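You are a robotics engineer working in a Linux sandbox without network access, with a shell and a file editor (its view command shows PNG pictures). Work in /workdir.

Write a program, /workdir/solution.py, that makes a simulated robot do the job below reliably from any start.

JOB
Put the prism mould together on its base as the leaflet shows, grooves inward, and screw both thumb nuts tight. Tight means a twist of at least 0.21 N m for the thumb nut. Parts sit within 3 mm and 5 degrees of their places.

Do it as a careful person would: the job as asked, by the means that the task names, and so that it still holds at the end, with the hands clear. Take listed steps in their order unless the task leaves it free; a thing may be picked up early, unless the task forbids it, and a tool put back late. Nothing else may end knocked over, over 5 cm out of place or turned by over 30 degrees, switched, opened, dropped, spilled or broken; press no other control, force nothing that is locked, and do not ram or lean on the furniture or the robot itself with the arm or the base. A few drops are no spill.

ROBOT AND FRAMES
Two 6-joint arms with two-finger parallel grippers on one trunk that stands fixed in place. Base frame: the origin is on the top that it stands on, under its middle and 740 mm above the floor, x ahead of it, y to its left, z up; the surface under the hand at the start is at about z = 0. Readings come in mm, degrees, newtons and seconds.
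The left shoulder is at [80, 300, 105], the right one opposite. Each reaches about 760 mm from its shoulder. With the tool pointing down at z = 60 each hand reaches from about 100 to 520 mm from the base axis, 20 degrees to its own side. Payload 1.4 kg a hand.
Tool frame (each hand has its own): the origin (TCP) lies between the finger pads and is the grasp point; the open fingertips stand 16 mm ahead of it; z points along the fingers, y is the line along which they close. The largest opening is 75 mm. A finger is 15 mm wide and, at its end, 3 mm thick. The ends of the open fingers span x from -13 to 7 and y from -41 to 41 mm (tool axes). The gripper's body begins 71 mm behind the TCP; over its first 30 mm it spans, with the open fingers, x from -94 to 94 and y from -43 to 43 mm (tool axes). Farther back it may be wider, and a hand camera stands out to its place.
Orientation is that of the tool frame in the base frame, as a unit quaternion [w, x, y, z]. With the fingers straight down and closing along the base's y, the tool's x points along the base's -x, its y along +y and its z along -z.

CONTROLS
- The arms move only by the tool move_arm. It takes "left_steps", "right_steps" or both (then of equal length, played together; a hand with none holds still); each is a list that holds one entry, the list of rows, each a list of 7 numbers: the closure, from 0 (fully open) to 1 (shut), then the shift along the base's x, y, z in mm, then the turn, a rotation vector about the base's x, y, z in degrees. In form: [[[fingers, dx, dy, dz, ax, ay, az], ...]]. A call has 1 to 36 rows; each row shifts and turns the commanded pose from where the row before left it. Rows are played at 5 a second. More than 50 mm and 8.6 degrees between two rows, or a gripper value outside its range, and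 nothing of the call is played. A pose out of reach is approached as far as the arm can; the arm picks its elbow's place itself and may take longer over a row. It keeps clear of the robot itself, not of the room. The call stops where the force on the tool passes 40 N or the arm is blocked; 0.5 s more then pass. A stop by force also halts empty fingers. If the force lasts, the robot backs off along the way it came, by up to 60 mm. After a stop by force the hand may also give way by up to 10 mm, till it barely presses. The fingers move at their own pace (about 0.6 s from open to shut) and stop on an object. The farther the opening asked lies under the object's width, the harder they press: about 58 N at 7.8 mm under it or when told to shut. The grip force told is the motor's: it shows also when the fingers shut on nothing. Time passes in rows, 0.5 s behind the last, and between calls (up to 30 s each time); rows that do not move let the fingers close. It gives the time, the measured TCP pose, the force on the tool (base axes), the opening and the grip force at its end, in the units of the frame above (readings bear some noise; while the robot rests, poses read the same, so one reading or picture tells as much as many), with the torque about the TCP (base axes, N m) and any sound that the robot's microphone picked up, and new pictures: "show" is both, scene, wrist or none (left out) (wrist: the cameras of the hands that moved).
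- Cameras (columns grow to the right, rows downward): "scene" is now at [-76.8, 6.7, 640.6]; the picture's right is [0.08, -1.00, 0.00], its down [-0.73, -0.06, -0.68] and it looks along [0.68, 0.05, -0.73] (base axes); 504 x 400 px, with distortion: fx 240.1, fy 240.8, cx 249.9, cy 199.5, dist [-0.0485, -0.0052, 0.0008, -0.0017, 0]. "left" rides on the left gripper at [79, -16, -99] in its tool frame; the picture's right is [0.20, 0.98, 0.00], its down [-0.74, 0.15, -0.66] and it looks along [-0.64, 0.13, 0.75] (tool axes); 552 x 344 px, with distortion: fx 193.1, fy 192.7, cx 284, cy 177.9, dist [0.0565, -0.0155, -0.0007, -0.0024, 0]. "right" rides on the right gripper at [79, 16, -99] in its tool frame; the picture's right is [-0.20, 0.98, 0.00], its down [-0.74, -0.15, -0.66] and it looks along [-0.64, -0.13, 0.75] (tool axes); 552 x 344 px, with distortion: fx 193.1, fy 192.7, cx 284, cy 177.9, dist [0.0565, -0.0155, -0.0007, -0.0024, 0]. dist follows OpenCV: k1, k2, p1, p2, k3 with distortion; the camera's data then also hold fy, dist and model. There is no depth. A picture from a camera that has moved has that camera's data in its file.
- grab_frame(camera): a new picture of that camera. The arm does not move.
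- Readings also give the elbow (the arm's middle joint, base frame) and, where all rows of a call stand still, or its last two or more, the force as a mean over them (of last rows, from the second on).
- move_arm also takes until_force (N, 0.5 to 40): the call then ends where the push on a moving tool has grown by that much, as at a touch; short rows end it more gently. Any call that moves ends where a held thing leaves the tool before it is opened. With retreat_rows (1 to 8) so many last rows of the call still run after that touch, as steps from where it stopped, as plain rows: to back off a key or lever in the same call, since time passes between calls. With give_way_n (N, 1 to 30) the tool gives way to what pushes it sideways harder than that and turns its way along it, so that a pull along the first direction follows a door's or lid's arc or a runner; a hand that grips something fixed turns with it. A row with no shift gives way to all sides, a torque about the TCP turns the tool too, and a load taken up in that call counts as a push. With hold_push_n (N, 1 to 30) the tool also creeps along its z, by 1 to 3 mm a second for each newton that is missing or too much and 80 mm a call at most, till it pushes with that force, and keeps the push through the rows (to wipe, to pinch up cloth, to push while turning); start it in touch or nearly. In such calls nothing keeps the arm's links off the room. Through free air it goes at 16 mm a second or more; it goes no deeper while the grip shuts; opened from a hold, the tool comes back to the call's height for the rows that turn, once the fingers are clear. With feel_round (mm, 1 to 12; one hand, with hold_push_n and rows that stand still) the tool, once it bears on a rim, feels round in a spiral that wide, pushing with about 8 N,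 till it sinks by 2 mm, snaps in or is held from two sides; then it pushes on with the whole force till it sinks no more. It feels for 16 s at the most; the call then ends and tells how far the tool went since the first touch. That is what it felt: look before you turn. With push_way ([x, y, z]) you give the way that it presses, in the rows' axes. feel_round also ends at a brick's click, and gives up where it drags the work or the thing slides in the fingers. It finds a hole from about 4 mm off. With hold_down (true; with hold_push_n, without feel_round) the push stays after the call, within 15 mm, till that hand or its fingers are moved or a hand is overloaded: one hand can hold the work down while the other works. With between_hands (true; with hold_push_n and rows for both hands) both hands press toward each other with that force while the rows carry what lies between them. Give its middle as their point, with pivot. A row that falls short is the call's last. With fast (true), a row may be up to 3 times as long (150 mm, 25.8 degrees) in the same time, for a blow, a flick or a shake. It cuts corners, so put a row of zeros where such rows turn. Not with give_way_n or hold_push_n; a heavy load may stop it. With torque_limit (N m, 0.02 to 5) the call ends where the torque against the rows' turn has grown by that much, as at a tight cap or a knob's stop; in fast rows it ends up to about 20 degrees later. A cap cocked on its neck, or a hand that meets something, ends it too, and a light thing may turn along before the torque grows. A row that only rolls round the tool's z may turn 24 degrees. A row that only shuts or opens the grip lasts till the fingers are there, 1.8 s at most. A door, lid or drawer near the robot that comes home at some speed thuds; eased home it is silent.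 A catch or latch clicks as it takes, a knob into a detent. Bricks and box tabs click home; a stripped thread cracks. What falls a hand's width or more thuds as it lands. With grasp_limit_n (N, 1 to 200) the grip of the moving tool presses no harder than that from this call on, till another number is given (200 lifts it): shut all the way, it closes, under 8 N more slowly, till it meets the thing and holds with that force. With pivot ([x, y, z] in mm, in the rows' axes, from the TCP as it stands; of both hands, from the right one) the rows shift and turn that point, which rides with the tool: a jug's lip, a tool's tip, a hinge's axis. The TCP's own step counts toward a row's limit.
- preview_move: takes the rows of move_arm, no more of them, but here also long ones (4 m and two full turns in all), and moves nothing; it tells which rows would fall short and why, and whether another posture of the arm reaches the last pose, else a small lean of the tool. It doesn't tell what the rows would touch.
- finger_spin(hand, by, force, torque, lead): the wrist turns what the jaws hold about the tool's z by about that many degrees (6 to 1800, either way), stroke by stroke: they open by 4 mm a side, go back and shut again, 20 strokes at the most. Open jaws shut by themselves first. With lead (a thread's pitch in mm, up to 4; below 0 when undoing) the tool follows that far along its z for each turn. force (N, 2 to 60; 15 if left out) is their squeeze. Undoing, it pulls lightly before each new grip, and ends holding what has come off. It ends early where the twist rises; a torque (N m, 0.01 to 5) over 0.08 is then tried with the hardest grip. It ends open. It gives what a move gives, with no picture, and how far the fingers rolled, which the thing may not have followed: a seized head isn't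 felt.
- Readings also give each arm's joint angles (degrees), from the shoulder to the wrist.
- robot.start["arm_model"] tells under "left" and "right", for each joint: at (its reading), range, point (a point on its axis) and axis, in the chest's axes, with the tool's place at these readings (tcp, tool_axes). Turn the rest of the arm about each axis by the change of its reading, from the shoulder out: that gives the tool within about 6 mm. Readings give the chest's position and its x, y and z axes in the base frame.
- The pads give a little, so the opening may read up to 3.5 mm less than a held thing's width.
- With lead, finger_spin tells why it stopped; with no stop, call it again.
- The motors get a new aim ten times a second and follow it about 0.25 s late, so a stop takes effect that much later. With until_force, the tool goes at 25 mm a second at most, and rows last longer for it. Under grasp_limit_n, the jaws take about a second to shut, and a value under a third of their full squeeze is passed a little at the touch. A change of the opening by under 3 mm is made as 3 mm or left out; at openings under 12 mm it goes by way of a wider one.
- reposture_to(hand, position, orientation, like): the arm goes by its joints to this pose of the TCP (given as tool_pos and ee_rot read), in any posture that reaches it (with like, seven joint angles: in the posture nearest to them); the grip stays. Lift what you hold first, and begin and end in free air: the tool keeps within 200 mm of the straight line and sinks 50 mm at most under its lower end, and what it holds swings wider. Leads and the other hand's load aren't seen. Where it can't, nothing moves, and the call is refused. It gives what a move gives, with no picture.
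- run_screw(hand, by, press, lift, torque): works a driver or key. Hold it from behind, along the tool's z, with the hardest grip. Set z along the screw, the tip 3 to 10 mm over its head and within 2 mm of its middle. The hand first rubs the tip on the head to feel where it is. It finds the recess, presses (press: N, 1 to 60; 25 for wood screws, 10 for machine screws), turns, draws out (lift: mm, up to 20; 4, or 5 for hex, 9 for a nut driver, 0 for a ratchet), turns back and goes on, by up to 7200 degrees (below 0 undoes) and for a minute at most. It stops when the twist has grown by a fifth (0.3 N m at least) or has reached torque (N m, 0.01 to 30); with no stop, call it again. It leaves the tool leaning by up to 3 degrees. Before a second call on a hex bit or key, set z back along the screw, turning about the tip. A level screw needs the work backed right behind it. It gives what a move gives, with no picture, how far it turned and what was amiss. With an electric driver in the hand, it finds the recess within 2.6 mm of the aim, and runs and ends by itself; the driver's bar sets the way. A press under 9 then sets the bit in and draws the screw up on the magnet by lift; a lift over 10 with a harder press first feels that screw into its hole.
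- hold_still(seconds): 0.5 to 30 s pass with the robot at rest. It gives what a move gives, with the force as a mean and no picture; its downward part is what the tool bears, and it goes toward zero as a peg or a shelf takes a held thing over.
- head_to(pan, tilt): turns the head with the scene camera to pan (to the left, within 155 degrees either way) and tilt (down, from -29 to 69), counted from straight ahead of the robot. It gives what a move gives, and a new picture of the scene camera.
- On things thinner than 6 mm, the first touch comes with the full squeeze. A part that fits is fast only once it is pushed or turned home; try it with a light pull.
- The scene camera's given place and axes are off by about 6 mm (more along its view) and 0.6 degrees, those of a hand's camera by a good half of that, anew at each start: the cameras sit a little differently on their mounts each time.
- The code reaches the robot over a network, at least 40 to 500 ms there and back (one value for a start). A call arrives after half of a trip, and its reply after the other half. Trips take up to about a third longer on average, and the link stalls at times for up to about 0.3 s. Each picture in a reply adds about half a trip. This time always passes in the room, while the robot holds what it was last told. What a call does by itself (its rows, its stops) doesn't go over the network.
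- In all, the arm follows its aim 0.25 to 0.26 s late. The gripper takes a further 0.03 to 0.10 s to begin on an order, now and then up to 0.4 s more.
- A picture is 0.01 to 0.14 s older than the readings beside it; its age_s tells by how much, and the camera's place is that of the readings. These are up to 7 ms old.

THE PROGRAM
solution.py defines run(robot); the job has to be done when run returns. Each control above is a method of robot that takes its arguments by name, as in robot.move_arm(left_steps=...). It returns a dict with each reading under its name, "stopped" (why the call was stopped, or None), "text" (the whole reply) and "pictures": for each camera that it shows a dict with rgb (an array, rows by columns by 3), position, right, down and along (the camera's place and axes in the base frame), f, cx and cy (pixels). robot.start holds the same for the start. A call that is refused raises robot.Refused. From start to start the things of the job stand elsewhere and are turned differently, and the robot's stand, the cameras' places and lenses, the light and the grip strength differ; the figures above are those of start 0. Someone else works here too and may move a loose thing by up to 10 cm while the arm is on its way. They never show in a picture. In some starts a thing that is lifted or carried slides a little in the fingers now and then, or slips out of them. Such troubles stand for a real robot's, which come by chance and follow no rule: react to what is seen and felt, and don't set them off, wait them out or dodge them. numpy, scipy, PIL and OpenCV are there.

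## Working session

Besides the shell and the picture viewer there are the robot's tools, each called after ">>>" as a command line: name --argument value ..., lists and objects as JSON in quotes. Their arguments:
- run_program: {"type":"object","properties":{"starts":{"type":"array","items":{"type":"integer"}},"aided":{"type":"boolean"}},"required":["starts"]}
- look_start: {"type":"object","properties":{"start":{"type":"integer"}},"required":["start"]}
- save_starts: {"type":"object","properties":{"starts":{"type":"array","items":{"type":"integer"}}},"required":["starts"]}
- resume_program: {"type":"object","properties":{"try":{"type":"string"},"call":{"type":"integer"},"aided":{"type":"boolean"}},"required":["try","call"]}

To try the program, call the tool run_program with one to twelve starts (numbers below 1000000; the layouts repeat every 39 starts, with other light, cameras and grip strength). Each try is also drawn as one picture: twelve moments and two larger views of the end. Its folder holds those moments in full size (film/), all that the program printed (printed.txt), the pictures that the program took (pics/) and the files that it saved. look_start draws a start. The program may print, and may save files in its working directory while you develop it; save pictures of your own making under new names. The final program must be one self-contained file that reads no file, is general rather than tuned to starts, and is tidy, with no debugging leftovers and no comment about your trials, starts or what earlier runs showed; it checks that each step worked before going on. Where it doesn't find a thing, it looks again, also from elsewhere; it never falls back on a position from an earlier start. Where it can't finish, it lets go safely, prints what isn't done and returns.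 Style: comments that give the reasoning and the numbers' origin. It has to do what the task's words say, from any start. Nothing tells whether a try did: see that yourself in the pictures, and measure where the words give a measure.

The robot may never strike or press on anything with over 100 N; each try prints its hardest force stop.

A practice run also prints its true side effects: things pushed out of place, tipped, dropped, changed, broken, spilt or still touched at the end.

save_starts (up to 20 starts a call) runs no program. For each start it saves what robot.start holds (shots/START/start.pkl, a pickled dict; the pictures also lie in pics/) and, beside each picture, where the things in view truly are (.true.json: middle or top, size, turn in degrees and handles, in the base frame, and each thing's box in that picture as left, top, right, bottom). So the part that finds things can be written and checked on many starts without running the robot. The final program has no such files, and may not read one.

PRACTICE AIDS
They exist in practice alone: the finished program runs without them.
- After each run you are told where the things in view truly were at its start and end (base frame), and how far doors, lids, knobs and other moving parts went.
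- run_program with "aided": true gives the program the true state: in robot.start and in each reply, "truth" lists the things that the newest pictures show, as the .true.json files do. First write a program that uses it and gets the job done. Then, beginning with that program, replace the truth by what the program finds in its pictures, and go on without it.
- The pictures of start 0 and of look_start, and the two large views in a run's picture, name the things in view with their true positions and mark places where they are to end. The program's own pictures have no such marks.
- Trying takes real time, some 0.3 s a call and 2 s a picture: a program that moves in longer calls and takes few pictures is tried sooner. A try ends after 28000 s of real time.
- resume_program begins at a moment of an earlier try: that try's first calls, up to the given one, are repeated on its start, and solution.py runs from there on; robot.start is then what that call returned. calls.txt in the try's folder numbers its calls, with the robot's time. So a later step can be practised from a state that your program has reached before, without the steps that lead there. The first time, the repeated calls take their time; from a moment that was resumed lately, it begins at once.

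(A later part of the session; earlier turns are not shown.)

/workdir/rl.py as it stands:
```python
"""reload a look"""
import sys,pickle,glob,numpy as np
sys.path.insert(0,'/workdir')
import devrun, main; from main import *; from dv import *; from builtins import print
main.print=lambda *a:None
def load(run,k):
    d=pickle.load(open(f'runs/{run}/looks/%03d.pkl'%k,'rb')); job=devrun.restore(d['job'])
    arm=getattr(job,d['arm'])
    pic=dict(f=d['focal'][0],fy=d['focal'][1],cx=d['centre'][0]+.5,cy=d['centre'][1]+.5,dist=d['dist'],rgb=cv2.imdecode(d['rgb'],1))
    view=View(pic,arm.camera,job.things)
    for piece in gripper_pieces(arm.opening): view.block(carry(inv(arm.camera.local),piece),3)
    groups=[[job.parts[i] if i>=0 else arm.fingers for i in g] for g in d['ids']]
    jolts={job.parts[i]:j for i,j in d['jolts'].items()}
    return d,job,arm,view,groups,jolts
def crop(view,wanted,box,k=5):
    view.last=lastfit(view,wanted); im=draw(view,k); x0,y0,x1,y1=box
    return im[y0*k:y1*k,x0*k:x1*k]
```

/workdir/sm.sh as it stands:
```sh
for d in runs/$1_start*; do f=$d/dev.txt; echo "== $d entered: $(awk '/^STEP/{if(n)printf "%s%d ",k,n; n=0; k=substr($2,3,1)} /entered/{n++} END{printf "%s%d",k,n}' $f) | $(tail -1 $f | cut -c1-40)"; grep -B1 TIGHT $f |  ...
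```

```bash
cd /workdir; sh sm.sh 024; ls runs/024_start48; head -60 runs/024_start48/dev.txt | cut -c1-220
```

```text
== runs/024_start48 entered: p4 p4 p4 | real s 2196.357251405716 cpu 149.4747445

31:Trouble: stopped in row 26 (left hand): the held thing left the tool; the commanded pose is now the measure
64:      jolt plate [ 0.79 -0.    0.64 -0.05  2.42  0.01] 29.2 45.2
79:Trouble: stopped in row 4 (left hand): the force on the tool passed its limit at 51 N (the readings are fro
80:      jolt plate [ 1.97 -0.01  1.31 -0.05  2.71  0.04] 26.8 36.4
117:      jolt plate [ 1.02  0.01  0.98 -0.04  2.54  0.07] 32.1 47.3
132:Trouble: stopped in row 5 (left hand): the force on the tool passed its limit at 58 N (the readings are fr
133:      jolt plate [ 2.69 -0.01  1.67 -0.05  3.63 -0.  ] 24.9 36.5
168:      jolt plate [ 1.66  0.01  0.43 -0.11  2.91  0.04] 26.4 42.5
181:      jolt plate [ 1.23 -0.01  0.88  0.16  1.95  0.04] 35.3 47.4
270:Trouble: the plate does not go in
414:Trouble: the plate does not go in
555:Trouble: the plate does not go in
556:Not done: put the plate at 1 in its place; put the plate at -1 in its place; put the wall at 75.0 in its p
557:      jolt plate [0.61 0.01 0.03 0.01 1.33 0.02] 28.6 37.8
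== runs/024_start49 entered: p1 p1 w1 w1 w1 w1 w2 h1 c1 c1 n1 n1 | real s 3844.6283659934998 cpu 254.843477
left 219:0.01  left 38:0.45  right 186:0.61  left 0:0.54  
25:Trouble: a pose was out of reach
95:      jolt plate [-1.07 -0.05  3.02 -0.03 -1.72  0.04] 50.7 67.1
135:      jolt wall [ 0.    2.58 -0.02  0.    0.    0.06] 50.3 64.4
201:Trouble: the wall does not go down to its seat
202:      jolt wall [-0.03 -0.06  3.   -0.31 -0.32 -0.11] 24.6 34.6
279:      jolt wall [-3.7  -0.    0.94  0.02 -5.77  0.07] 25.7 40.7
480:      jolt nut [-2.67 -1.36 -0.05 -0.    0.    0.12] 26.4 31.3
488:      jolt nut [ 2.84 -0.07  0.16 -0.09  0.96  0.03] -9.0 16.9
494:Trouble: stopped in row 5 (right hand): the arm was blocked (hand on something outside); the commanded pos
513:      jolt nut [-0.66 -0.01  2.35  0.05 -1.13  0.01] 1.9 13.4
519:Trouble: stopped in row 5 (right hand): the arm was blocked (hand on something outside); the commanded pos
520:      jolt nut [-0.4  -0.02  1.47 -0.   -3.95  0.  ] -2.3 24.2
566:      jolt nut [ 1.18 -0.03  0.79 -0.01  0.13 -0.02] 15.9 20.6
== runs/024_start50 entered: p1 p1 w1 w1 w0 | real s 929.112221956253 cpu 93.777315548

157:Trouble: the wall is not where it was expected
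175:      jolt wall [-0.05 -1.61 -0.02  0.    0.   -0.48] 30.2 44.6
180:Trouble: the wall is not where it was expected
198:      jolt wall [-0.04 -2.03  0.11  0.    0.   -0.36] 37.3 57.8
203:Trouble: the wall is not where it was expected
225:Trouble: the wall is not where it was expected
242:      jolt wall [ 0.07 -1.53  0.08  0.    0.   -0.31] 53.2 62.2
248:Trouble: the wall is not where it was expected
270:Trouble: the wall is not where it was expected
271:Not done: put the wall at -25.0 in its place; put the wall at -75.0 in its place; put the hopper at 0 in i
== runs/024_start51 entered: p1 p1 w1 w1 w1 w1 h1 h1 c1 c1 n1 n1 | real s 4163.50843167305 cpu 224.09158769
left 212:-0.03  left 137:0.46  right 165:0.48  left 20:0.46  
247:Trouble: the hopper does not go down to its seat
248:      jolt hopper [ 0.88  0.01 -0.08  0.06  2.4  -0.01] -38.5 297.7
350:Trouble: the nut is not where it was expected
== runs/024_start52 entered: p1 p1 w1 w1 w1 w1 h1 c1 c1 n1 n1 | real s 3722.428236722946 cpu 229.7591402
left 141:0.45  right 221:0.41  right 0:0.68  left 25:0.55  
173:      jolt wall [-0.36  1.31 -0.    0.    0.    0.24] 78.1 86.6
242:      jolt base [-0.85  0.45 -0.    0.    0.    0.3 ] 175.6 217.9
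349:      jolt nut [-1.42 -2.77 -0.01  0.    0.    0.33] 23.6 29.6
359:Trouble: stopped in row 5 (right hand): the held thing left the tool; the commanded pose is now the measur
370:Trouble: the nut is not where it was expected
455:      jolt nut [-2.25 -2.84 -0.11 -0.    0.    0.83] 24.6 30.7
== runs/024_start53 entered: p1 p1 w1 w1 w1 w1 h1 c1 c1 n1 n1 | real s 3570.8885595798492 cpu 209.645062
left 159:0.47  right 226:0.19  right 37:0.46  left 0:0.53  
150:      jolt wall [-0.27  0.1   0.03  0.   -0.   -0.52] 65.3 85.5
191:      jolt wall [-0.28  1.69 -0.01 -0.    0.   -0.2 ] 68.2 78.6
225:      jolt wall [-0.13  2.8   0.04  0.    0.    0.16] 64.3 72.1
227:      jolt wall [-0.21 -1.76 -0.    0.    0.   -0.31] 69.4 89.6
261:      jolt hopper [-0.02 -2.07 -0.02  0.   -0.   -0.31] 139.5 302.7
279:      jolt hopper [-0.08  0.01 -0.06 -0.06 -0.23  0.01] 266.9 281.5
366:      jolt collar [-0.97  0.23  0.   -0.   -0.   -0.88] 26.1 31.7
== runs/024_start54 entered: p1 p2 w1 w1 w1 w1 h1 c1 c1 n1 n1 | real s 3845.338916540146 cpu 273.6369255
left 189:0.46  left 28:0.47  left 0:0.48  right 175:0.47  left 0:0.55  
29:      jolt plate [-0.2   0.08  3.34 -0.17 -1.21 -0.03] 49.0 62.8
90:      jolt plate [-1.52 -0.02  5.9  -0.01 -2.76 -0.03] 33.2 71.6
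125:      jolt wall [0.04 6.17 0.02 0.   0.   0.23] 73.5 90.7
193:      jolt wall [-1.61  0.02  0.34  0.02 -0.35 -0.05] 24.8 33.4
332:      jolt collar [-1.5  -1.    0.   -0.    0.    0.73] 22.6 29.7
334:      jolt collar [ 1.24  0.03  0.    0.   -0.   -1.49] 26.4 31.1
370:Trouble: stopped in row 8 (right hand): the held thing left the tool; the commanded pose is now the measur
589:      jolt nut [ 0.72  0.    1.03 -0.13 -1.67 -0.04] -6.3 20.8
724:Trouble: a pose was out of reach
757:Trouble: a pose was out of reach
== runs/024_start55 entered: p2 p1 w1 w1 w1 w1 h1 c1 c1 n1 n1 | real s 3862.4201169013977 cpu 223.166789
left 183:0.47  right 220:0.18  right 115:0.61  left 18:0.52  
220:      jolt wall [-0.29 -0.01 -0.43  0.04  0.76  0.05] 31.3 38.2
359:Trouble: stopped in row 6 (left hand): the held thing left the tool; the commanded pose is now the measure
== runs/024_start56 entered: p1 p1 w1 w1 w1 w1 h1 c1 c1 n1 n1 | real s 3278.8253626823425 cpu 214.472578
left 218:0.45  right 166:0.51  left 10:0.51  
16:      jolt base [ 5.7   0.95 -0.    0.    0.    0.23] 135.6 234.3
60:      jolt base [-0.6   0.39 -0.    0.    0.    0.09] 189.2 203.5
168:      jolt wall [-0.66  0.88  0.02  0.    0.    0.4 ] 84.4 91.9
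332:Trouble: a pose was out of reach
448:Trouble: the nut is not where it was expected
== runs/024_start57 entered: p1 p1 w1 w1 w1 w1 h2 h1 c1 c1 n0 | real s 1800.166799545288 cpu 187.0263957

50:      jolt plate [ 0.88  0.08 15.48 -0.27  2.47  0.17] -2.3 52.7
87:Trouble: stopped in row 6 (right hand): the held thing left the tool; the commanded pose is now the measure
108:      jolt plate [-0.26  2.06 -0.03 -0.   -0.    0.29] 109.7 119.1
114:      jolt plate [-0.79 -0.02  3.67 -0.   -1.77  0.01] 53.0 69.3
152:      jolt wall [ 0.37  0.05  1.31  0.04 -0.72 -0.1 ] 30.0 35.8
226:      jolt wall [-2.64  0.04 -0.04  0.08 -2.44  0.01] 12.9 24.0
242:      jolt wall [ 0.67  0.    0.68 -0.04  1.98 -0.11] 35.3 41.1
275:      jolt wall [-2.73 -0.11 -0.18 -0.61 -0.79 -0.17] 9.3 17.2
279:      jolt wall [ 0.32  0.03  0.35 -0.03  1.52 -0.03] 36.5 41.5
353:Trouble: the hopper does not go down to its seat
354:      jolt hopper [ 0.8   0.05 -0.25 -0.11  2.59 -0.01] -61.9 300.4
486:Trouble: stopped in row 9 (right hand): the held thing left the tool; the commanded pose is now the measur
496:Trouble: the nut is not where it was expected
506:Trouble: the nut is not where it was expected
516:Trouble: the nut is not where it was expected
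526:Trouble: the nut is not where it was expected
536:Trouble: the nut is not where it was expected
537:Not done: put the nut at -1 in its place; screw the nut at -1 down; put the nut at 1 in its place; screw t
calls.txt
dev.txt
film
film.png
log.pkl
looks
pics
printed.txt
solution.py
CALL 0 t 0 step 0
found base [262.58  79.66   0.  ] -5.0
found hopper [ 343.01 -232.87    4.01] 0.3
      face 44.8 53.1
found plate [ 181.9  -233.47    4.01] -89.9
      face 33.7 41.4
found plate [181.97 377.71   4.01] -90.2
found wall [332.34 374.32   4.  ] 90.4
found wall [231.61 373.61   4.01] 90.1
found wall [382.49 381.11   3.98] 90.5
found wall [281.82 380.76   3.99] 90.3
found nut [ 227.38 -269.07    3.98] 0.0
found nut [ 227.59 -334.06    3.99] -0.1
found collar [ 227.13 -198.49    4.  ] -0.0
found collar [ 220.75 -115.3     4.  ] 0.0
    [0 c7 t18 l] [ -9.2 -10.4  -4.7   0.6  -2.2   2.3] | b441:0.85 F102:0.86
    [1 c10 t31 r] [-6.9  3.6 -0.   0.5 -0.  -1.7] | b452:0.85 c39:0.87 F103:0.85
STEP ('plate', 1)
choose left plate 0 1.019103915470554 0.17480260707094109
choose right plate 13 1093.1152053475546 93.73278639227318
    [2 c13 t45 l] [ 0.2 -0.3 -0.4 -0.4 -0.4  0.2] | p209:0.78 w220:0.71 w177:0.75 w180:0.72 F102:0.83
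      face 102.2 64.4
    [3 c16 t50 l] [ 0.  -0.1 -0.2 -0.2 -0.2 -0. ] | p231:0.78 w182:0.77 w160:0.73 w214:0.71
    [4 c18 t53 l] [-0.5  1.  -0.8 -0.4 -0.   0.1] | p231:0.74 w105:0.69 w156:0.68 w190:0.73
  grasp miss [-0.44 -0.53  0.4   0.37 -0.07 -0.06]
  closed 11.8 51.6
    [5 c21 t58 l] [ 0.4 -0.2 -0.2 -0.1 -0.1 -0.1] | P112:0.80 w120:0.73 w173:0.75 w214:0.70
  held [-0.45  0.05 -0.54  0.13  0.42  0.  ] [-0.6, -0.1, -6.2]
   TEXT 22 move_arm ['heard: thud', 'stopped in row 26 (left hand): the held thing left the tool; the commanded pose is now the measured one']
STOP left stopped in row 26 (left hand): the held thing left the tool; the commanded pose is now the measured one [-0.04, 0.06, -0.01] [26.5, 12.3, 0.0, 95.8, 74.3, 88.8, 19.1]
Trouble: stopped in row 26 (left hand): the held thing left the tool; the commanded pose is now the measured one
found base [263.5   80.78   0.  ] -5.0
found hopper [ 344.86 -233.08    4.02] 0.4
      face 45.8 53.6
found plate [ 184.12 -234.64    3.97] -89.8
found wall [233.85 373.41   4.02] 90.1
found wall [334.01 373.54   4.02] 90.4
found wall [384.52 381.9    3.98] 90.3
found wall [284.08 381.88   3.98] 90.0
found nut [ 229.98 -268.77    3.98] 0.0
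found nut [ 230.29 -333.9     3.99] -0.0
found collar [ 223.34 -114.95    3.99] 0.0
found collar [ 229.69 -198.13    4.  ] -0.0
    [6 c28 t79 l] [ 0.1 -0.  -0.5  0.2 -0.2  0. ] | b430:0.82 F102:0.86
    [7 c31 t91 r] [ 0.4  0.5  0.2  0.  -0.  -0.1] | b448:0.81 c41:0.86 F103:0.88
    [8 c34 t102 l] [ 0.7 -0.6 -0.1 -0.2 -0.1  0.1] | w185:0.77 w123:0.79 w80:0.78 w162:0.81 F102:0.84
    [9 c38 t112 r] [ 2.  -3.2  0.8  0.4 -0.6  0. ] | h571:0.89 n56:0.85 n56:0.79 c55:0.90 F103:0.85
    [10 c42 t124 l] [-0.1 -0.4 -0.7  0.5 -0.1 -0. ] | b344:0.81 F102:0.88
    [11 c46 t137 r] [-0.2 -0.7 -1.  -0.1  0.1 -0. ] | p147:0.86 c39:0.89 c51:0.84 F103:0.88
    [12 c50 t147 l] [ 2.2 -1.   0.1 -0.1 -0.2  0.2] | w142:0.70 w215:0.62 w175:0.67 F102:0.88
    [13 c54 t153 r] [-0. -0.  0. -0.  0. -0.] | F103:0.89
STEP ('plate', 1)
choose left plate 11 0.1777555153599236 1.5022676976775533
choose right plate 13 0.4385169150453717 112.20444964746352
    [14 c58 t165 l] [ 3.6 -0.5 -5.2  1.1 -0.2 -0.2] | p213:0.71 n36:0.88 n27:0.87 c47:0.89 c56:0.89 F102:0.75
      face 89.3 47.1
    [15 c61 t170 l] [-0.1  0.4  0.1  0.2 -0.1 -0.1] | p194:0.66 n10:0.85 c63:0.84 c55:0.88
    [16 c63 t173 l] [ 0.4  0.1  0.3  0.  -0.1  0. ] | p178:0.75 c77:0.84 c43:0.90
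  grasp miss [ 0.49 -0.33  2.8  -0.6  -0.11 -0.16]
  closed 11.8 50.9
```

```bash
cd /workdir; for f in runs/0*/dev.txt; do awk -v f=$f '/^STEP/{s=$0} /^  closed/{c=NR} /TEXT.*held thing left/{print f, s, "lines after close:", NR-c, substr($0,1,90)}' $f; done; ls runs | awk -F_ '{print $1}' | uniq -c
```

```text
runs/019_start15/dev.txt STEP ('nut', 1) lines after close: 1    TEXT 705 move_arm ['stopped in row 24 (left hand): the held thing left the tool; the co
runs/019_start15/dev.txt STEP ('nut', 1) lines after close: 1    TEXT 723 move_arm ['stopped in row 24 (left hand): the held thing left the tool; the co
runs/019_start15/dev.txt STEP ('nut', 1) lines after close: 1    TEXT 741 move_arm ['stopped in row 24 (left hand): the held thing left the tool; the co
runs/019_start15/dev.txt STEP ('nut', 1) lines after close: 1    TEXT 759 move_arm ['stopped in row 25 (left hand): the held thing left the tool; the co
runs/019_start15/dev.txt STEP ('nut', 1) lines after close: 1    TEXT 777 move_arm ['stopped in row 25 (left hand): the held thing left the tool; the co
runs/019_start15/dev.txt STEP ('nut', 1) lines after close: 1    TEXT 795 move_arm ['stopped in row 26 (left hand): the held thing left the tool; the co
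runs/019_start19/dev.txt STEP ('wall', -25.0) lines after close: 1    TEXT 158 move_arm ['stopped in row 5 (left hand): the held thing left the tool; the com
runs/019_start22/dev.txt STEP ('nut', 1) lines after close: 1    TEXT 653 move_arm ['stopped in row 32 (left hand): the held thing left the tool; the co
runs/019_start22/dev.txt STEP ('nut', 1) lines after close: 1    TEXT 671 move_arm ['stopped in row 32 (left hand): the held thing left the tool; the co
runs/019_start22/dev.txt STEP ('nut', 1) lines after close: 1    TEXT 689 move_arm ['stopped in row 33 (left hand): the held thing left the tool; the co
runs/019_start22/dev.txt STEP ('nut', 1) lines after close: 1    TEXT 707 move_arm ['stopped in row 33 (left hand): the held thing left the tool; the co
runs/019_start22/dev.txt STEP ('nut', 1) lines after close: 1    TEXT 725 move_arm ['stopped in row 34 (left hand): the held thing left the tool; the co
runs/019_start22/dev.txt STEP ('nut', 1) lines after close: 1    TEXT 761 move_arm ['stopped in row 24 (right hand): the held thing left the tool; the c
runs/019_start35/dev.txt STEP ('nut', 1) lines after close: 1    TEXT 554 move_arm ['stopped in row 34 (left hand): the held thing left the tool; the co
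runs/019_start35/dev.txt STEP ('nut', 1) lines after close: 1    TEXT 572 move_arm ['stopped in row 34 (left hand): the held thing left the tool; the co
runs/019_start35/dev.txt STEP ('nut', 1) lines after close: 1    TEXT 607 move_arm ['stopped in row 30 (right hand): the held thing left the tool; the c
runs/019_start35/dev.txt STEP ('nut', 1) lines after close: 1    TEXT 625 move_arm ['stopped in row 35 (left hand): the held thing left the tool; the co
runs/019_start35/dev.txt STEP ('nut', 1) lines after close: 1    TEXT 658 move_arm ['stopped in row 30 (right hand): the held thing left the tool; the c
runs/019_start35/dev.txt STEP ('nut', 1) lines after close: 1    TEXT 692 move_arm ['stopped in row 29 (right hand): the held thing left the tool; the c
runs/020_start43/dev.txt STEP ('plate', -1) lines after close: 1    TEXT 54 move_arm ['stopped in row 6 (right hand): the held thing left the tool; the com
runs/023_start3/dev.txt STEP ('wall', -75.0) lines after close: 1    TEXT 316 move_arm ['stopped in row 4 (left hand): the held thing left the tool; the com
runs/024_start48/dev.txt STEP ('plate', 1) lines after close: 3    TEXT 22 move_arm ['heard: thud', 'stopped in row 26 (left hand): the held thing left th
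runs/024_start52/dev.txt STEP ('nut', -1) lines after close: 3    TEXT 368 move_arm ['stopped in row 5 (right hand): the held thing left the tool; the co
runs/024_start54/dev.txt STEP ('nut', -1) lines after close: 3    TEXT 367 move_arm ['stopped in row 8 (right hand): the held thing left the tool; the co
runs/024_start55/dev.txt STEP ('collar', 1) lines after close: 1    TEXT 364 move_arm ['stopped in row 6 (left hand): the held thing left the tool; the com
runs/024_start57/dev.txt STEP ('plate', -1) lines after close: 1    TEXT 76 move_arm ['stopped in row 6 (right hand): the held thing left the tool; the com
runs/024_start57/dev.txt STEP ('nut', -1) lines after close: 3    TEXT 493 move_arm ['heard: thud', 'stopped in row 9 (right hand): the held thing left t
      1 002
      1 004
      1 005
      1 006
      1 007
      1 008
      1 009
      1 010
      1 011
      1 012
      1 013
      1 014
      1 015
      1 016
     12 017
      1 018
      4 019
      8 020
      2 021
      4 022
      4 023
     10 024
```

```bash
cd /workdir; sed -n 140,200p runs/024_start50/dev.txt | cut -c1-200
```

```text
  entered [-11.62 -11.5 ] [ 0.56 -0.1  28.44  0.04  0.1   0.12] [1.6, -1.2, -3.8]
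  down [4.12 2.19] [ 0.36 -0.44  3.16 -0.63 -0.7   0.07] [-0.3, -0.5, -3.4]
  down [2.92 0.85] [ 0.45 -0.19  1.89 -0.68 -0.68  0.11] [0.9, -1.5, 2.0]
  down [1.93 0.54] [-0.43 -0.63  1.23 -0.44 -0.88 -0.16] [-0.3, 1.1, 5.2]
    [34 c148 t325 l] [-0.3  0.2 -0.1  0.2  0.1 -0. ] | b173:0.79 p217:0.83 p114:0.74 w129:0.79 w113:0.79
  placed [ 0.71  0.02  0.    0.    0.01 -0.12] 0.7947518975598683
   truth [('base', 309.0, 38.0, 0.0, 3.0), ('wall', 334.0, 39.0, 10.0, 93.0), ('wall', 384.0, 42.0, 10.0, 93.0), ('plate', 304.0, 124.0, 10.0, -177.0), ('plate', 314.0, -48.0, 10.0, -177.0)]
CALL 148 t 325.4 step 4
STEP ('wall', -25.0)
choose left wall 0 0.7946724571930872 0.38199764014690835
choose right wall 0 1093.2436103156977 0.3706495532100976
    [35 c150 t335 l] [-0.1 -0.2  0.2 -0.1 -0.  -0.1] | w157:0.66 w180:0.73 F102:0.87
    [36 c152 t339 l] [-0.2 -0.2  0.2 -0.1  0.  -0. ] | w192:0.64 w157:0.65
    [37 c154 t343 l] [ 0.3 -0.1  0.3 -0.1 -0.1  0. ] | w222:0.59 w169:0.59
  grasp miss [-0.79  0.1   0.3   0.01  0.15  0.1 ]
  closed 9.9 50.9
    [38 c158 t349 l] [-0.  -0.2  0.1 -0.1 -0.  -0. ] | w199:0.65 W94:0.44
Trouble: the wall is not where it was expected
    [39 c160 t352 l] [-0.   0.2 -0.2  0.   0.1  0. ] | w200:0.64 W94:0.43
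  down [-0.1   0.25] [-2.2  -0.4   0.07 -0.12  0.34  0.35] [-0.4, -2.1, 2.9]
found base [313.24  40.24  -0.  ] 3.1
found hopper [ 401.15 -278.37    4.  ] -0.1
found wall [444.18 338.21   3.98] 89.7
found wall [342.34 337.04   4.  ] 90.7
found nut [ 286.26 -313.65    3.99] 0.0
found nut [ 286.09 -378.43    3.99] 0.0
found collar [ 286.47 -177.46    4.  ] 0.1
found collar [ 286.45 -242.91    4.  ] 0.1
    [40 c170 t375 l] [ 0.3  0.1 -1.1  0.3 -0.2  0. ] | b346:0.82 p167:0.78 p222:0.79 w80:0.77 w122:0.69 F102:0.85
    [41 c173 t387 r] [-0.6 -0.5 -0.2 -0.2  0.   0. ] | b344:0.85 p213:0.78 p174:0.81 w76:0.78 w116:0.77 c46:0.88 F103:0.85
STEP ('wall', -25.0)
choose left wall 0 0.8033646229110133 0.38198037892666037
choose right wall 0 1093.2525779253458 0.3708591611549488
    [42 c176 t399 l] [ 0.2 -0.   0.1 -0.  -0.  -0. ] | w168:0.67 w180:0.70 F102:0.87
    [43 c178 t403 l] [ 0.1  0.  -0.  -0.  -0.   0. ] | w190:0.65 w165:0.66
      jolt wall [-0.05 -1.61 -0.02  0.    0.   -0.48] 30.2 44.6
    [44 c180 t407 l] [ 0.2  0.1  0.4 -0.  -0.1  0. ] | w204:0.54 w158:0.58
  grasp miss [ 0.25 -0.01  0.98  0.11 -0.19 -0.28]
  closed 9.9 50.9
    [45 c184 t414 l] [-0.1  0.3 -0.3  0.1  0.1  0.1] | w194:0.61 W93:0.38
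Trouble: the wall is not where it was expected
    [46 c186 t417 l] [ 0.1  0.   0.1  0.  -0.   0. ] | w204:0.65 W93:0.41
  down [-0.32 -0.07] [-0.46  0.38 -0.2  -0.09  0.08  0.14] [-0.6, -1.8, 2.3]
found base [313.13  40.2   -0.  ] 3.1
found hopper [ 401.21 -278.6     4.  ] -0.1
found wall [444.3  338.21   3.98] 89.7
found wall [343.11 337.06   4.  ] 90.9
found nut [ 286.34 -314.01    3.99] 0.0
found nut [ 286.19 -378.64    3.99] 0.1
found collar [ 286.44 -177.79    4.  ] 0.1
found collar [ 286.52 -243.16    4.  ] 0.1
    [47 c196 t439 l] [ 0.1  0.1 -0.5  0.3 -0.1  0. ] | b357:0.83 p164:0.77 p214:0.79 w76:0.61 w115:0.70 F102:0.83
    [48 c199 t452 r] [ 0.1  0.1 -0.6 -0.1  0.  -0. ] | b348:0.86 p213:0.79 p169:0.80 w75:0.79 w115:0.70 c45:0.87 F103:0.84
STEP ('wall', -25.0)
choose left wall 0 0.8055104245324489 0.3814425249931033
choose right wall 0 1093.2549528250138 0.371176447646161
    [49 c202 t464 l] [ 0.4  0.2  0.5  0.1 -0.2  0. ] | w172:0.69 w164:0.71 F102:0.86
    [50 c204 t468 l] [-0.1 -0.2 -0.2 -0.1  0.1 -0. ] | w191:0.66 w172:0.65
      jolt wall [-0.04 -2.03  0.11  0.    0.   -0.36] 37.3 57.8
    [51 c206 t471 l] [ 0.2  0.   0.4 -0.1 -0.1  0. ] | w199:0.59 w171:0.64
  grasp miss [-0.53 -0.41 -0.29  0.84 -0.08  0.22]
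```

View /workdir/runs/024_start50/looks/038.jpg

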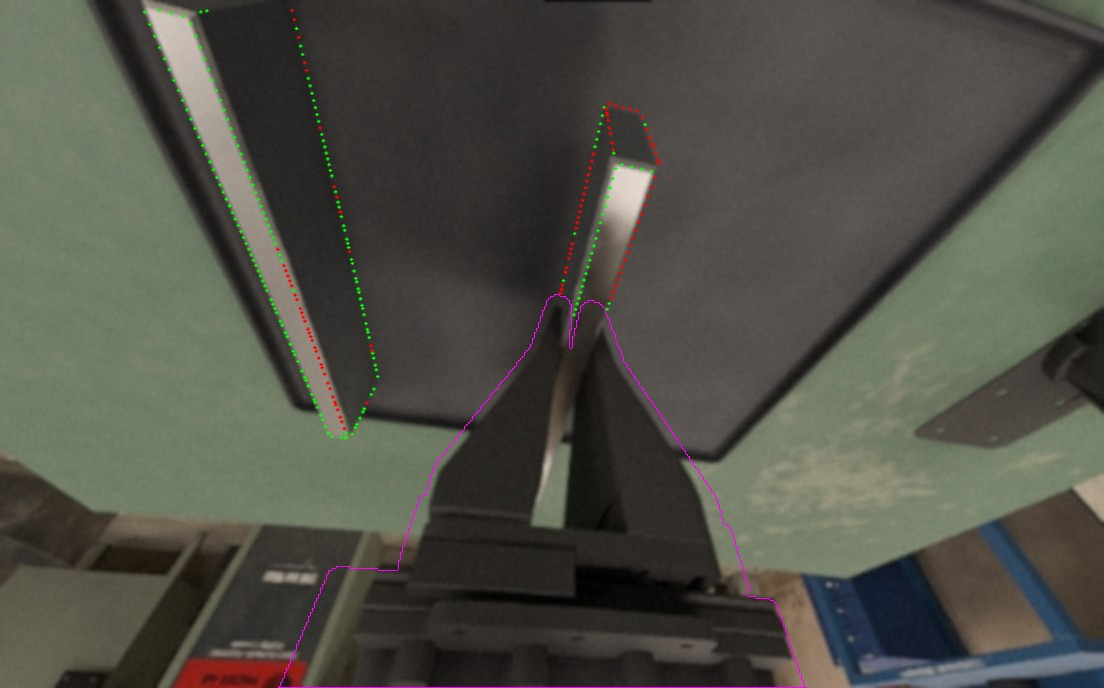

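View /workdir/runs/024_start50/looks/037.jpg

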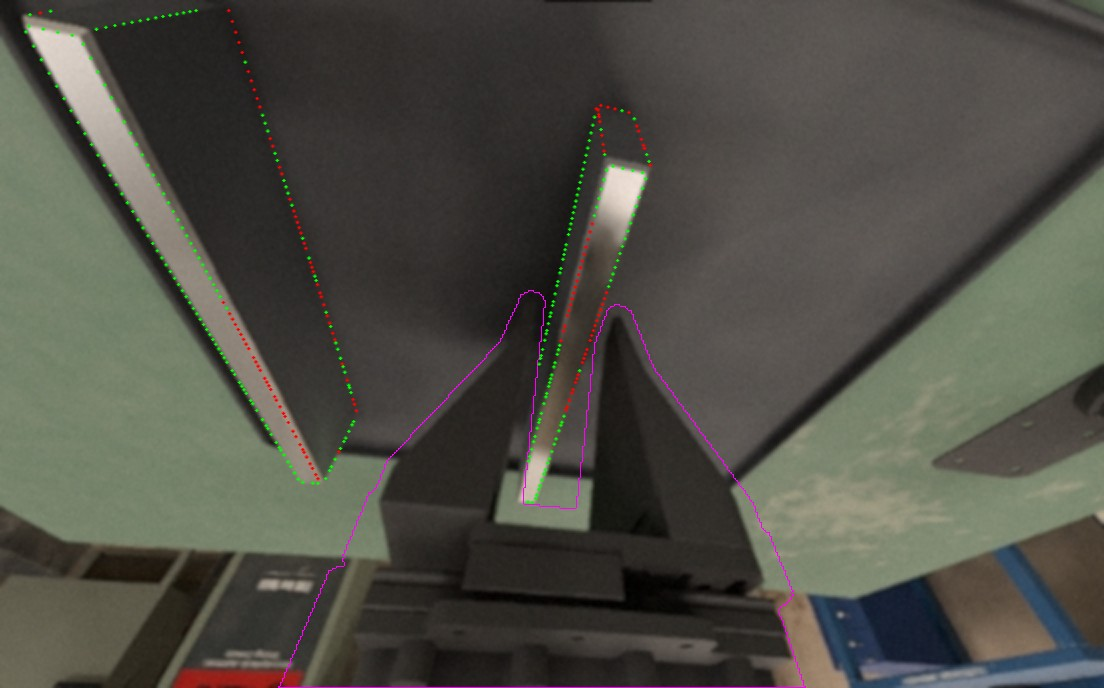

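```bash
cd /workdir; sed -n 338,352p runs/024_start51/dev.txt | cut -c1-200; echo; sed -n 345,385p runs/024_start52/dev.txt | cut -c1-200; echo; sed -n 436,450p runs/024_start56/dev.txt | cut -c1-200; echo; sed -n 476,506p runs/024_start57/dev.txt | cut -c1-200
```

```text
  touch [-0.01  0.16 -4.28  0.5   1.1  -2.72]
    [86 c352 t935 l] [-0.2  0.1  0.3 -0.1  0.1 -0.1] | b91:0.64 p68:0.63 p21:0.55 w37:0.87 w46:0.28 w111:0.66 w26:0.90 h702:0.85 c40:0.86 C28:0.83
  entered [-12.82 -12.82] [ 0.31 -0.27 31.18 -0.27 -0.2   0.06] [1.5, 0.0, 1.3]
  down [0.64 0.64] [-1.63  0.39  0.64  0.07  0.2  -0.07] [-0.3, 1.1, 11.1]
    [87 c357 t947 l] [ 0.1 -0.  -0.  -0.  -0.1 -0. ] | b105:0.70 p84:0.68 p24:0.64 w37:0.65 w45:0.27 w110:0.63 w28:0.90 h691:0.85 c44:0.88 c53:0.86
  placed [ 0.02 -0.05  0.    0.01 -0.01  0.  ] 0.8573744471203283
   truth [('base', 279.0, 81.0, 0.0, 1.0), ('wall', 304.0, 82.0, 10.0, 91.0), ('wall', 254.0, 81.0, 10.0, 91.0), ('wall', 354.0, 82.0, 10.0, 91.0), ('wall', 204.0, 80.0, 10.0, 91.0), ('plate', 277.0, 
CALL 357 t 946.9 step 9
STEP ('nut', -1)
choose left nut 0 1093.0393196592065 4.954467653190016
choose right nut 0 0.006607713684309762 0.7246217913005959
    [88 c360 t961 r] [ 0.6 -0.2 -0.1 -0.  -0.2  0.1] | n53:0.00 n55:0.85 F102:0.87
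Trouble: the nut is not where it was expected
found base [284.24  81.36  -0.  ] 1.0
found nut [ 294.01 -298.85    3.99] 0.2

CALL 357 t 827.3 step 9
STEP ('nut', -1)
choose left nut 0 1093.0041451025481 54.40123871029549
choose right nut 0 0.03020284005942793 4.073470225384045
      jolt nut [-1.42 -2.77 -0.01  0.    0.    0.33] 23.6 29.6
    [88 c360 t840 r] [ 0.7  1.   0.1  0.4 -0.4  0.1] | n40:0.85 n55:0.84 F104:0.88
    [89 c362 t844 r] [-0.   0.1  0.4  0.1 -0.  -0. ] | n59:0.90 n63:0.87
    [90 c364 t847 r] [ 0.3  0.3  0.3  0.1 -0.1  0.1] | n55:0.90 n65:0.88
  grasp miss [-0.23 -0.07 -0.22 -0.18  0.02 -0.13]
  closed 26.4 59.1
    [91 c367 t853 r] [-0.1  0.1  0.1  0.1  0.   0. ] | n56:0.90 N42:0.89
  held [0.16 0.11 0.63 0.19 0.23 0.01] [1.1, 0.9, -0.7]
   TEXT 368 move_arm ['stopped in row 5 (right hand): the held thing left the tool; the commanded pose is now the measured one']
STOP right stopped in row 5 (right hand): the held thing left the tool; the commanded pose is now the measured one [-0.04, -0.03, 0.0] [-4.3, 2.2, 0.0, 102.8, 78.8, 89.9, 2.7]
Trouble: stopped in row 5 (right hand): the held thing left the tool; the commanded pose is now the measured one
found base [321.45  46.22  -0.  ] 2.0
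found nut [ 291.41 -382.94    4.  ] 0.1
found nut [ 299.79 -317.26    4.  ] -0.0
    [92 c374 t868 l] [ 0.2  0.1 -0.6  0.1  0.   0. ] | b249:0.86 p94:0.82 p92:0.72 w10:0.84 w36:0.51 w105:0.74 w141:0.84 h644:0.89 c55:0.85 c21:0.87 F102:0.83
    [93 c377 t882 r] [-0.1 -0.4 -0.7 -0.5 -0.  -0.1] | b240:0.88 p79:0.79 p101:0.81 w19:0.80 w38:0.45 w104:0.53 w134:0.87 h618:0.88 c16:0.87 c56:0.88 F104:0.85
STEP ('nut', -1)
choose left nut 0 1093.0085875014972 56.29942987674763
choose right nut 0 0.03429953826939301 3.780940484854663
    [94 c379 t891 r] [ 0.4  0.1  0.1  0.1 -0.1  0. ] | n53:0.86 n57:0.85 F104:0.88
    [95 c381 t895 r] [-0.  0.  0.  0.  0.  0.] | n59:0.90 n63:0.08
Trouble: the nut is not where it was expected
found base [318.87  45.17  -0.  ] 0.5
found nut [ 291.13 -383.36    4.  ] 0.1
found nut [ 363.77 -340.59    3.99] 0.2
    [96 c386 t909 l] [-0.   0.2 -0.2  0.1 -0.  -0.1] | b291:0.86 p97:0.80 p91:0.79 w10:0.84 w34:0.48 w103:0.74 w141:0.84 h633:0.89 c54:0.88 c21:0.85 F102:0.84
    [97 c389 t923 r] [-0.1 -0.5 -0.8 -0.5  0.  -0.2] | b266:0.88 p77:0.79 p97:0.80 w19:0.79 w36:0.41 w104:0.50 w135:0.85 h620:0.88 c17:0.86 c57:0.88 F104:0.85
STEP ('nut', -1)
choose left nut 0 1093.0473412081767 56.65161952828867
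choose right nut 0 0.003088902132994904 3.7447790886609535
    [98 c391 t932 r] [ 0.7  0.2 -0.3  0.2 -0.2  0. ] | n77:0.86 n57:0.86 F104:0.86
    [99 c393 t936 r] [ 0.2  0.   0.5  0.1 -0.1  0. ] | n78:0.86 n63:0.89
    [100 c395 t939 r] [-0.3 -0.2  0.5  0.1 -0.  -0.1] | n79:0.87 n65:0.88
  grasp miss [-0.83 -0.21 -1.32 -0.1   0.18 -0.38]
  closed 26.4 59.1
    [101 c398 t945 r] [ 0.1 -0.1 -0.1  0.  -0.   0. ] | n78:0.86 N42:0.89
  held [0.79 0.1  1.72 0.1  0.37 0.  ] [0.8, 1.2, -0.8]

    [104 c446 t1075 r] [ 0.1  0.3  0.1  0.1 -0.1  0. ] | n53:0.87 F102:0.89
    [105 c448 t1078 r] [-0.1 -0.1  0.1 -0.   0.   0. ] | n57:0.89
    [106 c450 t1081 r] [ 0.  -0.   0.1  0.  -0.   0. ] | n62:0.88
  grasp miss [-1.38  0.03 -0.75 -0.    0.21 -0.09]
  closed 26.4 56.0
    [107 c456 t1090 r] [-0.  0.  0. -0. -0. -0.] | N41:0.90
  held [1.47 0.06 0.95 0.16 0.31 0.  ] [-1.1, 0.3, -1.3]
    [108 c458 t1096 r] [ 0.3 -0.4 -1.6 -0.4 -0.1  0.1] | b183:0.80 p109:0.68 w16:0.66 h357:0.86 c63:0.78 n49:0.81 N41:0.71
  down [0.16 0.16] [-0.21  0.92  0.16  0.34  0.3   0.08] [-0.5, 2.0, 6.6]
choose left nut 0 0.020751521239503256 0.9544117404691825
choose right nut 0 0.033993368337645664 1093.0418870495955
    [109 c466 t1118 l] [-0.8  0.4 -1.4  0.4 -0.3  0.2] | b86:0.52 w118:0.66 h349:0.85 n56:0.02 F104:0.84
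Trouble: the nut is not where it was expected
found base [311.08  75.88   0.  ] 0.4
found nut [122.72  82.73  -0.03] 0.5

choose right nut 0 0.03783385282377422 1.2537705165413162
    [106 c485 t1035 r] [ 0.6  0.6  0.   0.3 -0.2 -0. ] | n55:0.85 n41:0.85 F103:0.88
    [107 c487 t1038 r] [ 0.3 -0.2 -0.   0.   0.  -0.1] | n57:0.89 n56:0.90
    [108 c489 t1041 r] [-0.1  0.2  0.   0.1  0.   0. ] | n64:0.89 n55:0.90
  grasp miss [-0.72  0.05  0.32 -0.04  0.09  0.26]
  closed 26.4 59.8
    [109 c492 t1045 r] [ 0.2  0.1  0.   0.1 -0.1  0. ] | N41:0.89 n56:0.90
  held [ 0.57  0.09 -0.03  0.1   0.15 -0.01] [0.7, -0.5, -0.7]
   TEXT 493 move_arm ['heard: thud', 'stopped in row 9 (right hand): the held thing left the tool; the commanded pose is now the measured one']
STOP right stopped in row 9 (right hand): the held thing left the tool; the commanded pose is now the measured one [-0.06, -0.02, -0.03] [-2.5, -0.7, 0.0, 99.2, 80.2, 89.0, -0.7]
Trouble: stopped in row 9 (right hand): the held thing left the tool; the commanded pose is now the measured one
found base [361.85  42.65  -0.  ] -4.2
found nut [ 285.55 -384.04    3.99] 0.1
found nut [ 311.76 -302.1     3.99] 0.0
    [110 c499 t1060 l] [-0.1  0.5 -0.1  0.3 -0.   0. ] | b259:0.82 p65:0.71 p86:0.69 w23:0.68 w39:0.42 w105:0.41 w136:0.72 h649:0.84 c56:0.87 c16:0.81 F102:0.81
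    [111 c502 t1073 r] [-0.3 -0.2 -0.9 -0.3  0.   0. ] | b271:0.88 p79:0.71 p96:0.79 w22:0.76 w37:0.62 w102:0.41 w130:0.78 h614:0.87 c15:0.89 c51:0.87 F103:0.83
STEP ('nut', -1)
choose left nut 0 1093.0375759578817 142.23182366367746
choose right nut 0 0.013710118031437292 1.1605124665626225
    [112 c504 t1080 r] [ 0.1 -0.1 -0.2  0.1  0.   0. ] | n62:0.87 n56:0.41 F103:0.88
Trouble: the nut is not where it was expected
found base [361.76  42.52  -0.  ] -4.2
found nut [ 285.36 -383.96    3.99] 0.1
found nut [ 311.31 -302.28    3.99] 0.1
    [113 c509 t1093 l] [ 0.2  0.3 -0.2  0.1 -0.2  0. ] | b259:0.82 p76:0.73 p86:0.70 w23:0.70 w39:0.37 w105:0.45 w135:0.72 h652:0.84 c56:0.88 c22:0.83 F102:0.83
    [114 c512 t1106 r] [ 0.  -0.3 -0.9 -0.3 -0.  -0. ] | b273:0.87 p82:0.69 p97:0.75 w22:0.76 w37:0.54 w103:0.42 w132:0.77 h620:0.87 c22:0.90 c53:0.88 F103:0.83
STEP ('nut', -1)
choose left nut 0 1093.0369103868552 142.50035415349043
choose right nut 0 0.014651275152601393 1.130810978762601
    [115 c514 t1113 r] [ 0.  -0.  -0.2  0.1  0.   0. ] | n61:0.87 n55:0.38 F103:0.89
Trouble: the nut is not where it was expected
```

```bash
cd /workdir; cat > t35.py <<'E'
from rl import *
d,job,arm,view,groups,jolts=load('024_start57',112)
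im=view.rgb
cv2.imwrite('v/a.png',cv2.resize(im[60:260,150:450],None,fx=4,fy=4,interpolation=cv2.INTER_CUBIC)[...,::-1])
for t in d['truth']:
    if 'nut' in t['name']: print(t)
E
python t35.py; cat dv.py | head -50
```

```text
{'name': 'thumb nut', 'centre': [305.0, -304.0, 17.0], 'size': [28.0, 28.0, 16.0], 'yaw': -38.0, 'tilt': 90, 'foot_top_z': [-1.0, 35.0]}
{'name': 'thumb nut', 'centre': [283.0, -380.0, 12.0], 'size': [28.0, 28.0, 16.0], 'yaw': -90.0, 'tilt': 0, 'foot_top_z': [4.0, 20.0]}
import numpy as np, cv2, pickle, json
np.set_printoptions(precision=2,suppress=True,linewidth=220)
def draw(view,k=2,last=None):
    wanted,m,trust=last or view.last
    im=view.rgb.copy(); 
    im=cv2.resize(im,None,fx=k,fy=k,interpolation=cv2.INTER_CUBIC)
    cs,_=cv2.findContours(cv2.resize(view.blocked,None,fx=k,fy=k,interpolation=cv2.INTER_NEAREST),cv2.RETR_LIST,1); cv2.drawContours(im,cs,-1,(255,0,255),1)
    for p,w in zip(m.pixel,trust): cv2.circle(im,tuple(int(a) for a in ((p+.5)*k-.5)*16),16 if k<5 else 24,(0,255,0) if w>.5 else (255,0,0),-1,cv2.LINE_AA,4)
    return im
def sheet(name,ims,cols=2):
    ims=list(ims)
    while len(ims)%cols: ims.append(np.zeros_like(ims[0]))
    cv2.imwrite(name,np.vstack([np.hstack(ims[i:i+cols]) for i in range(0,len(ims),cols)])[...,::-1])
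def truth_things(tr):
    """kind, x, y, z (underside), yaw in my frames"""
    out=[]
    for t in tr:
        n=t['name']; x,y,z=t['centre']; a=t.get('yaw',0); z=t.get('foot_top_z',[0])[0]
        k={'prism mould base':'base','mould wall':'wall','grooved end plate':'plate','filling hopper':'hopper','spacer collar':'collar','thumb nut':'nut'}.get(n)
        if not k: continue
        if k in('base','hopper'): a=(a+180)%180-90
        if k=='plate': a=(a+90)%180-90-90
        out.append((k,x,y,z,a))
    return out
def lastfit(view,wanted):
    m=view.marks(wanted,view.belief.x)
    if not len(m): return wanted,m,np.zeros(0)
    o,s=view.edges(m,2); merit=s**2/(s**2+25)*(s/(s.max(1,keepdims=True)+1e-6))**.7
    sc=(merit*np.exp(-.5*(o/.6)**2)).max(1)
    return wanted,m,sc/(sc+.1)
```

View /workdir/v/a.png

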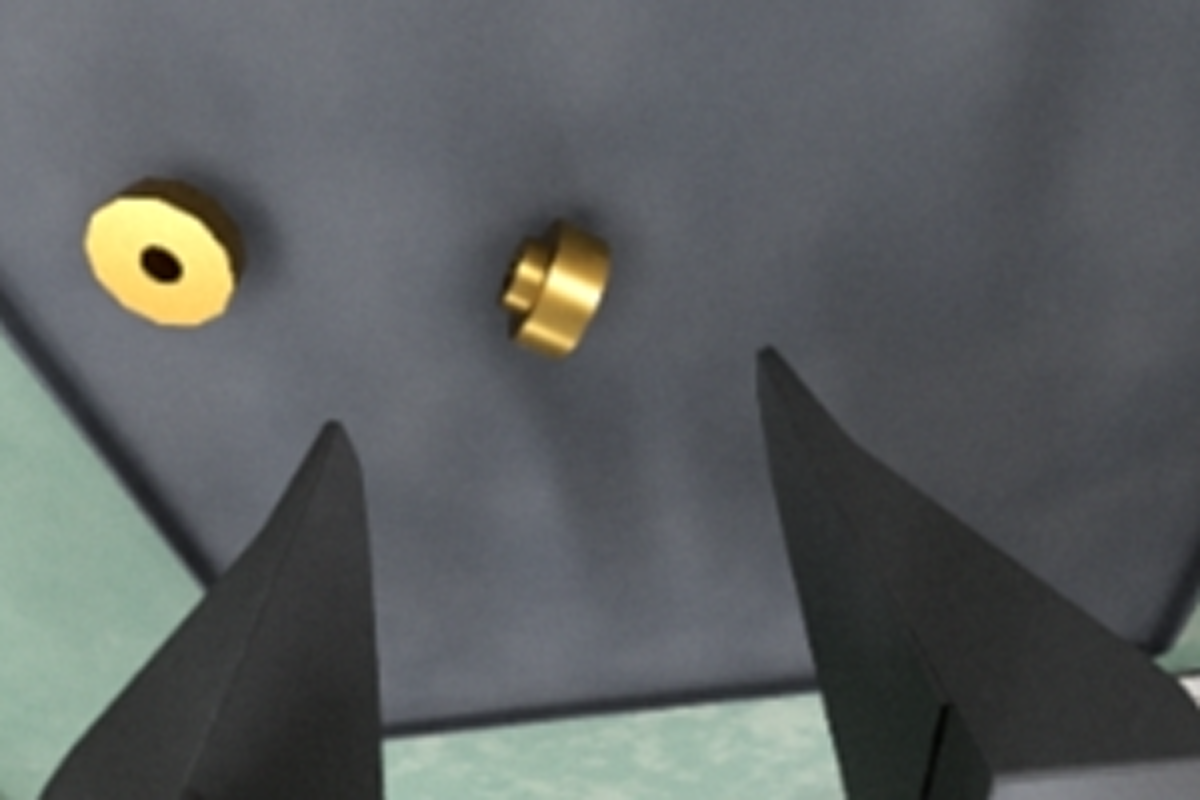

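```bash
cd /workdir; ls runs/024_start48/pics | head -30 | tr '\n' ' '; cat > t35.py <<'E'
from rl import *
import glob
d,job,arm,view,groups,jolts=load('024_start48',6)
for t in d['truth']:
    if 'plate' in t['name']: print(t)
f=sorted(glob.glob('runs/024_start48/pics/*scene.png'))
print(f[:4])
s=cv2.imread(f[2] if len(f)>2 else f[-1])
a=cv2.resize(s[60:330,40:470],None,fx=2.567,fy=2.567,interpolation=cv2.INTER_CUBIC)
b=cv2.resize(view.rgb[...,::-1],None,fx=2,fy=2,interpolation=cv2.INTER_CUBIC)
cv2.imwrite('v/a.png',np.vstack([a[:,:1104],b[:560]]))
E
python t35.py
```

```text
000_left.json 000_left.png 000_right.json 000_right.png 000_scene.json 000_scene.png 006_scene.json 006_scene.png 009_left.json 009_left.png 014_right.json 014_right.png 019_left.json 019_left.png 020_left.json 020_left.png 022_left.json 022_left.png 025_left.json 025_left.png 029_left.json 029_left.png 036_scene.json 036_scene.png 039_left.json 039_left.png 044_right.json 044_right.png 048_left.json 048_left.png {'name': 'grooved end plate', 'centre': [289.0, 162.0, 35.0], 'size': [12.0, 190.0, 40.0], 'yaw': 85.0, 'tilt': 3, 'foot_top_z': [10.0, 60.0]}
{'name': 'grooved end plate', 'centre': [188.0, -230.0, 24.0], 'size': [12.0, 190.0, 40.0], 'yaw': 0.0, 'tilt': 0, 'foot_top_z': [4.0, 44.0]}
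['runs/024_start48/pics/000_scene.png', 'runs/024_start48/pics/006_scene.png', 'runs/024_start48/pics/036_scene.png', 'runs/024_start48/pics/127_scene.png']
```

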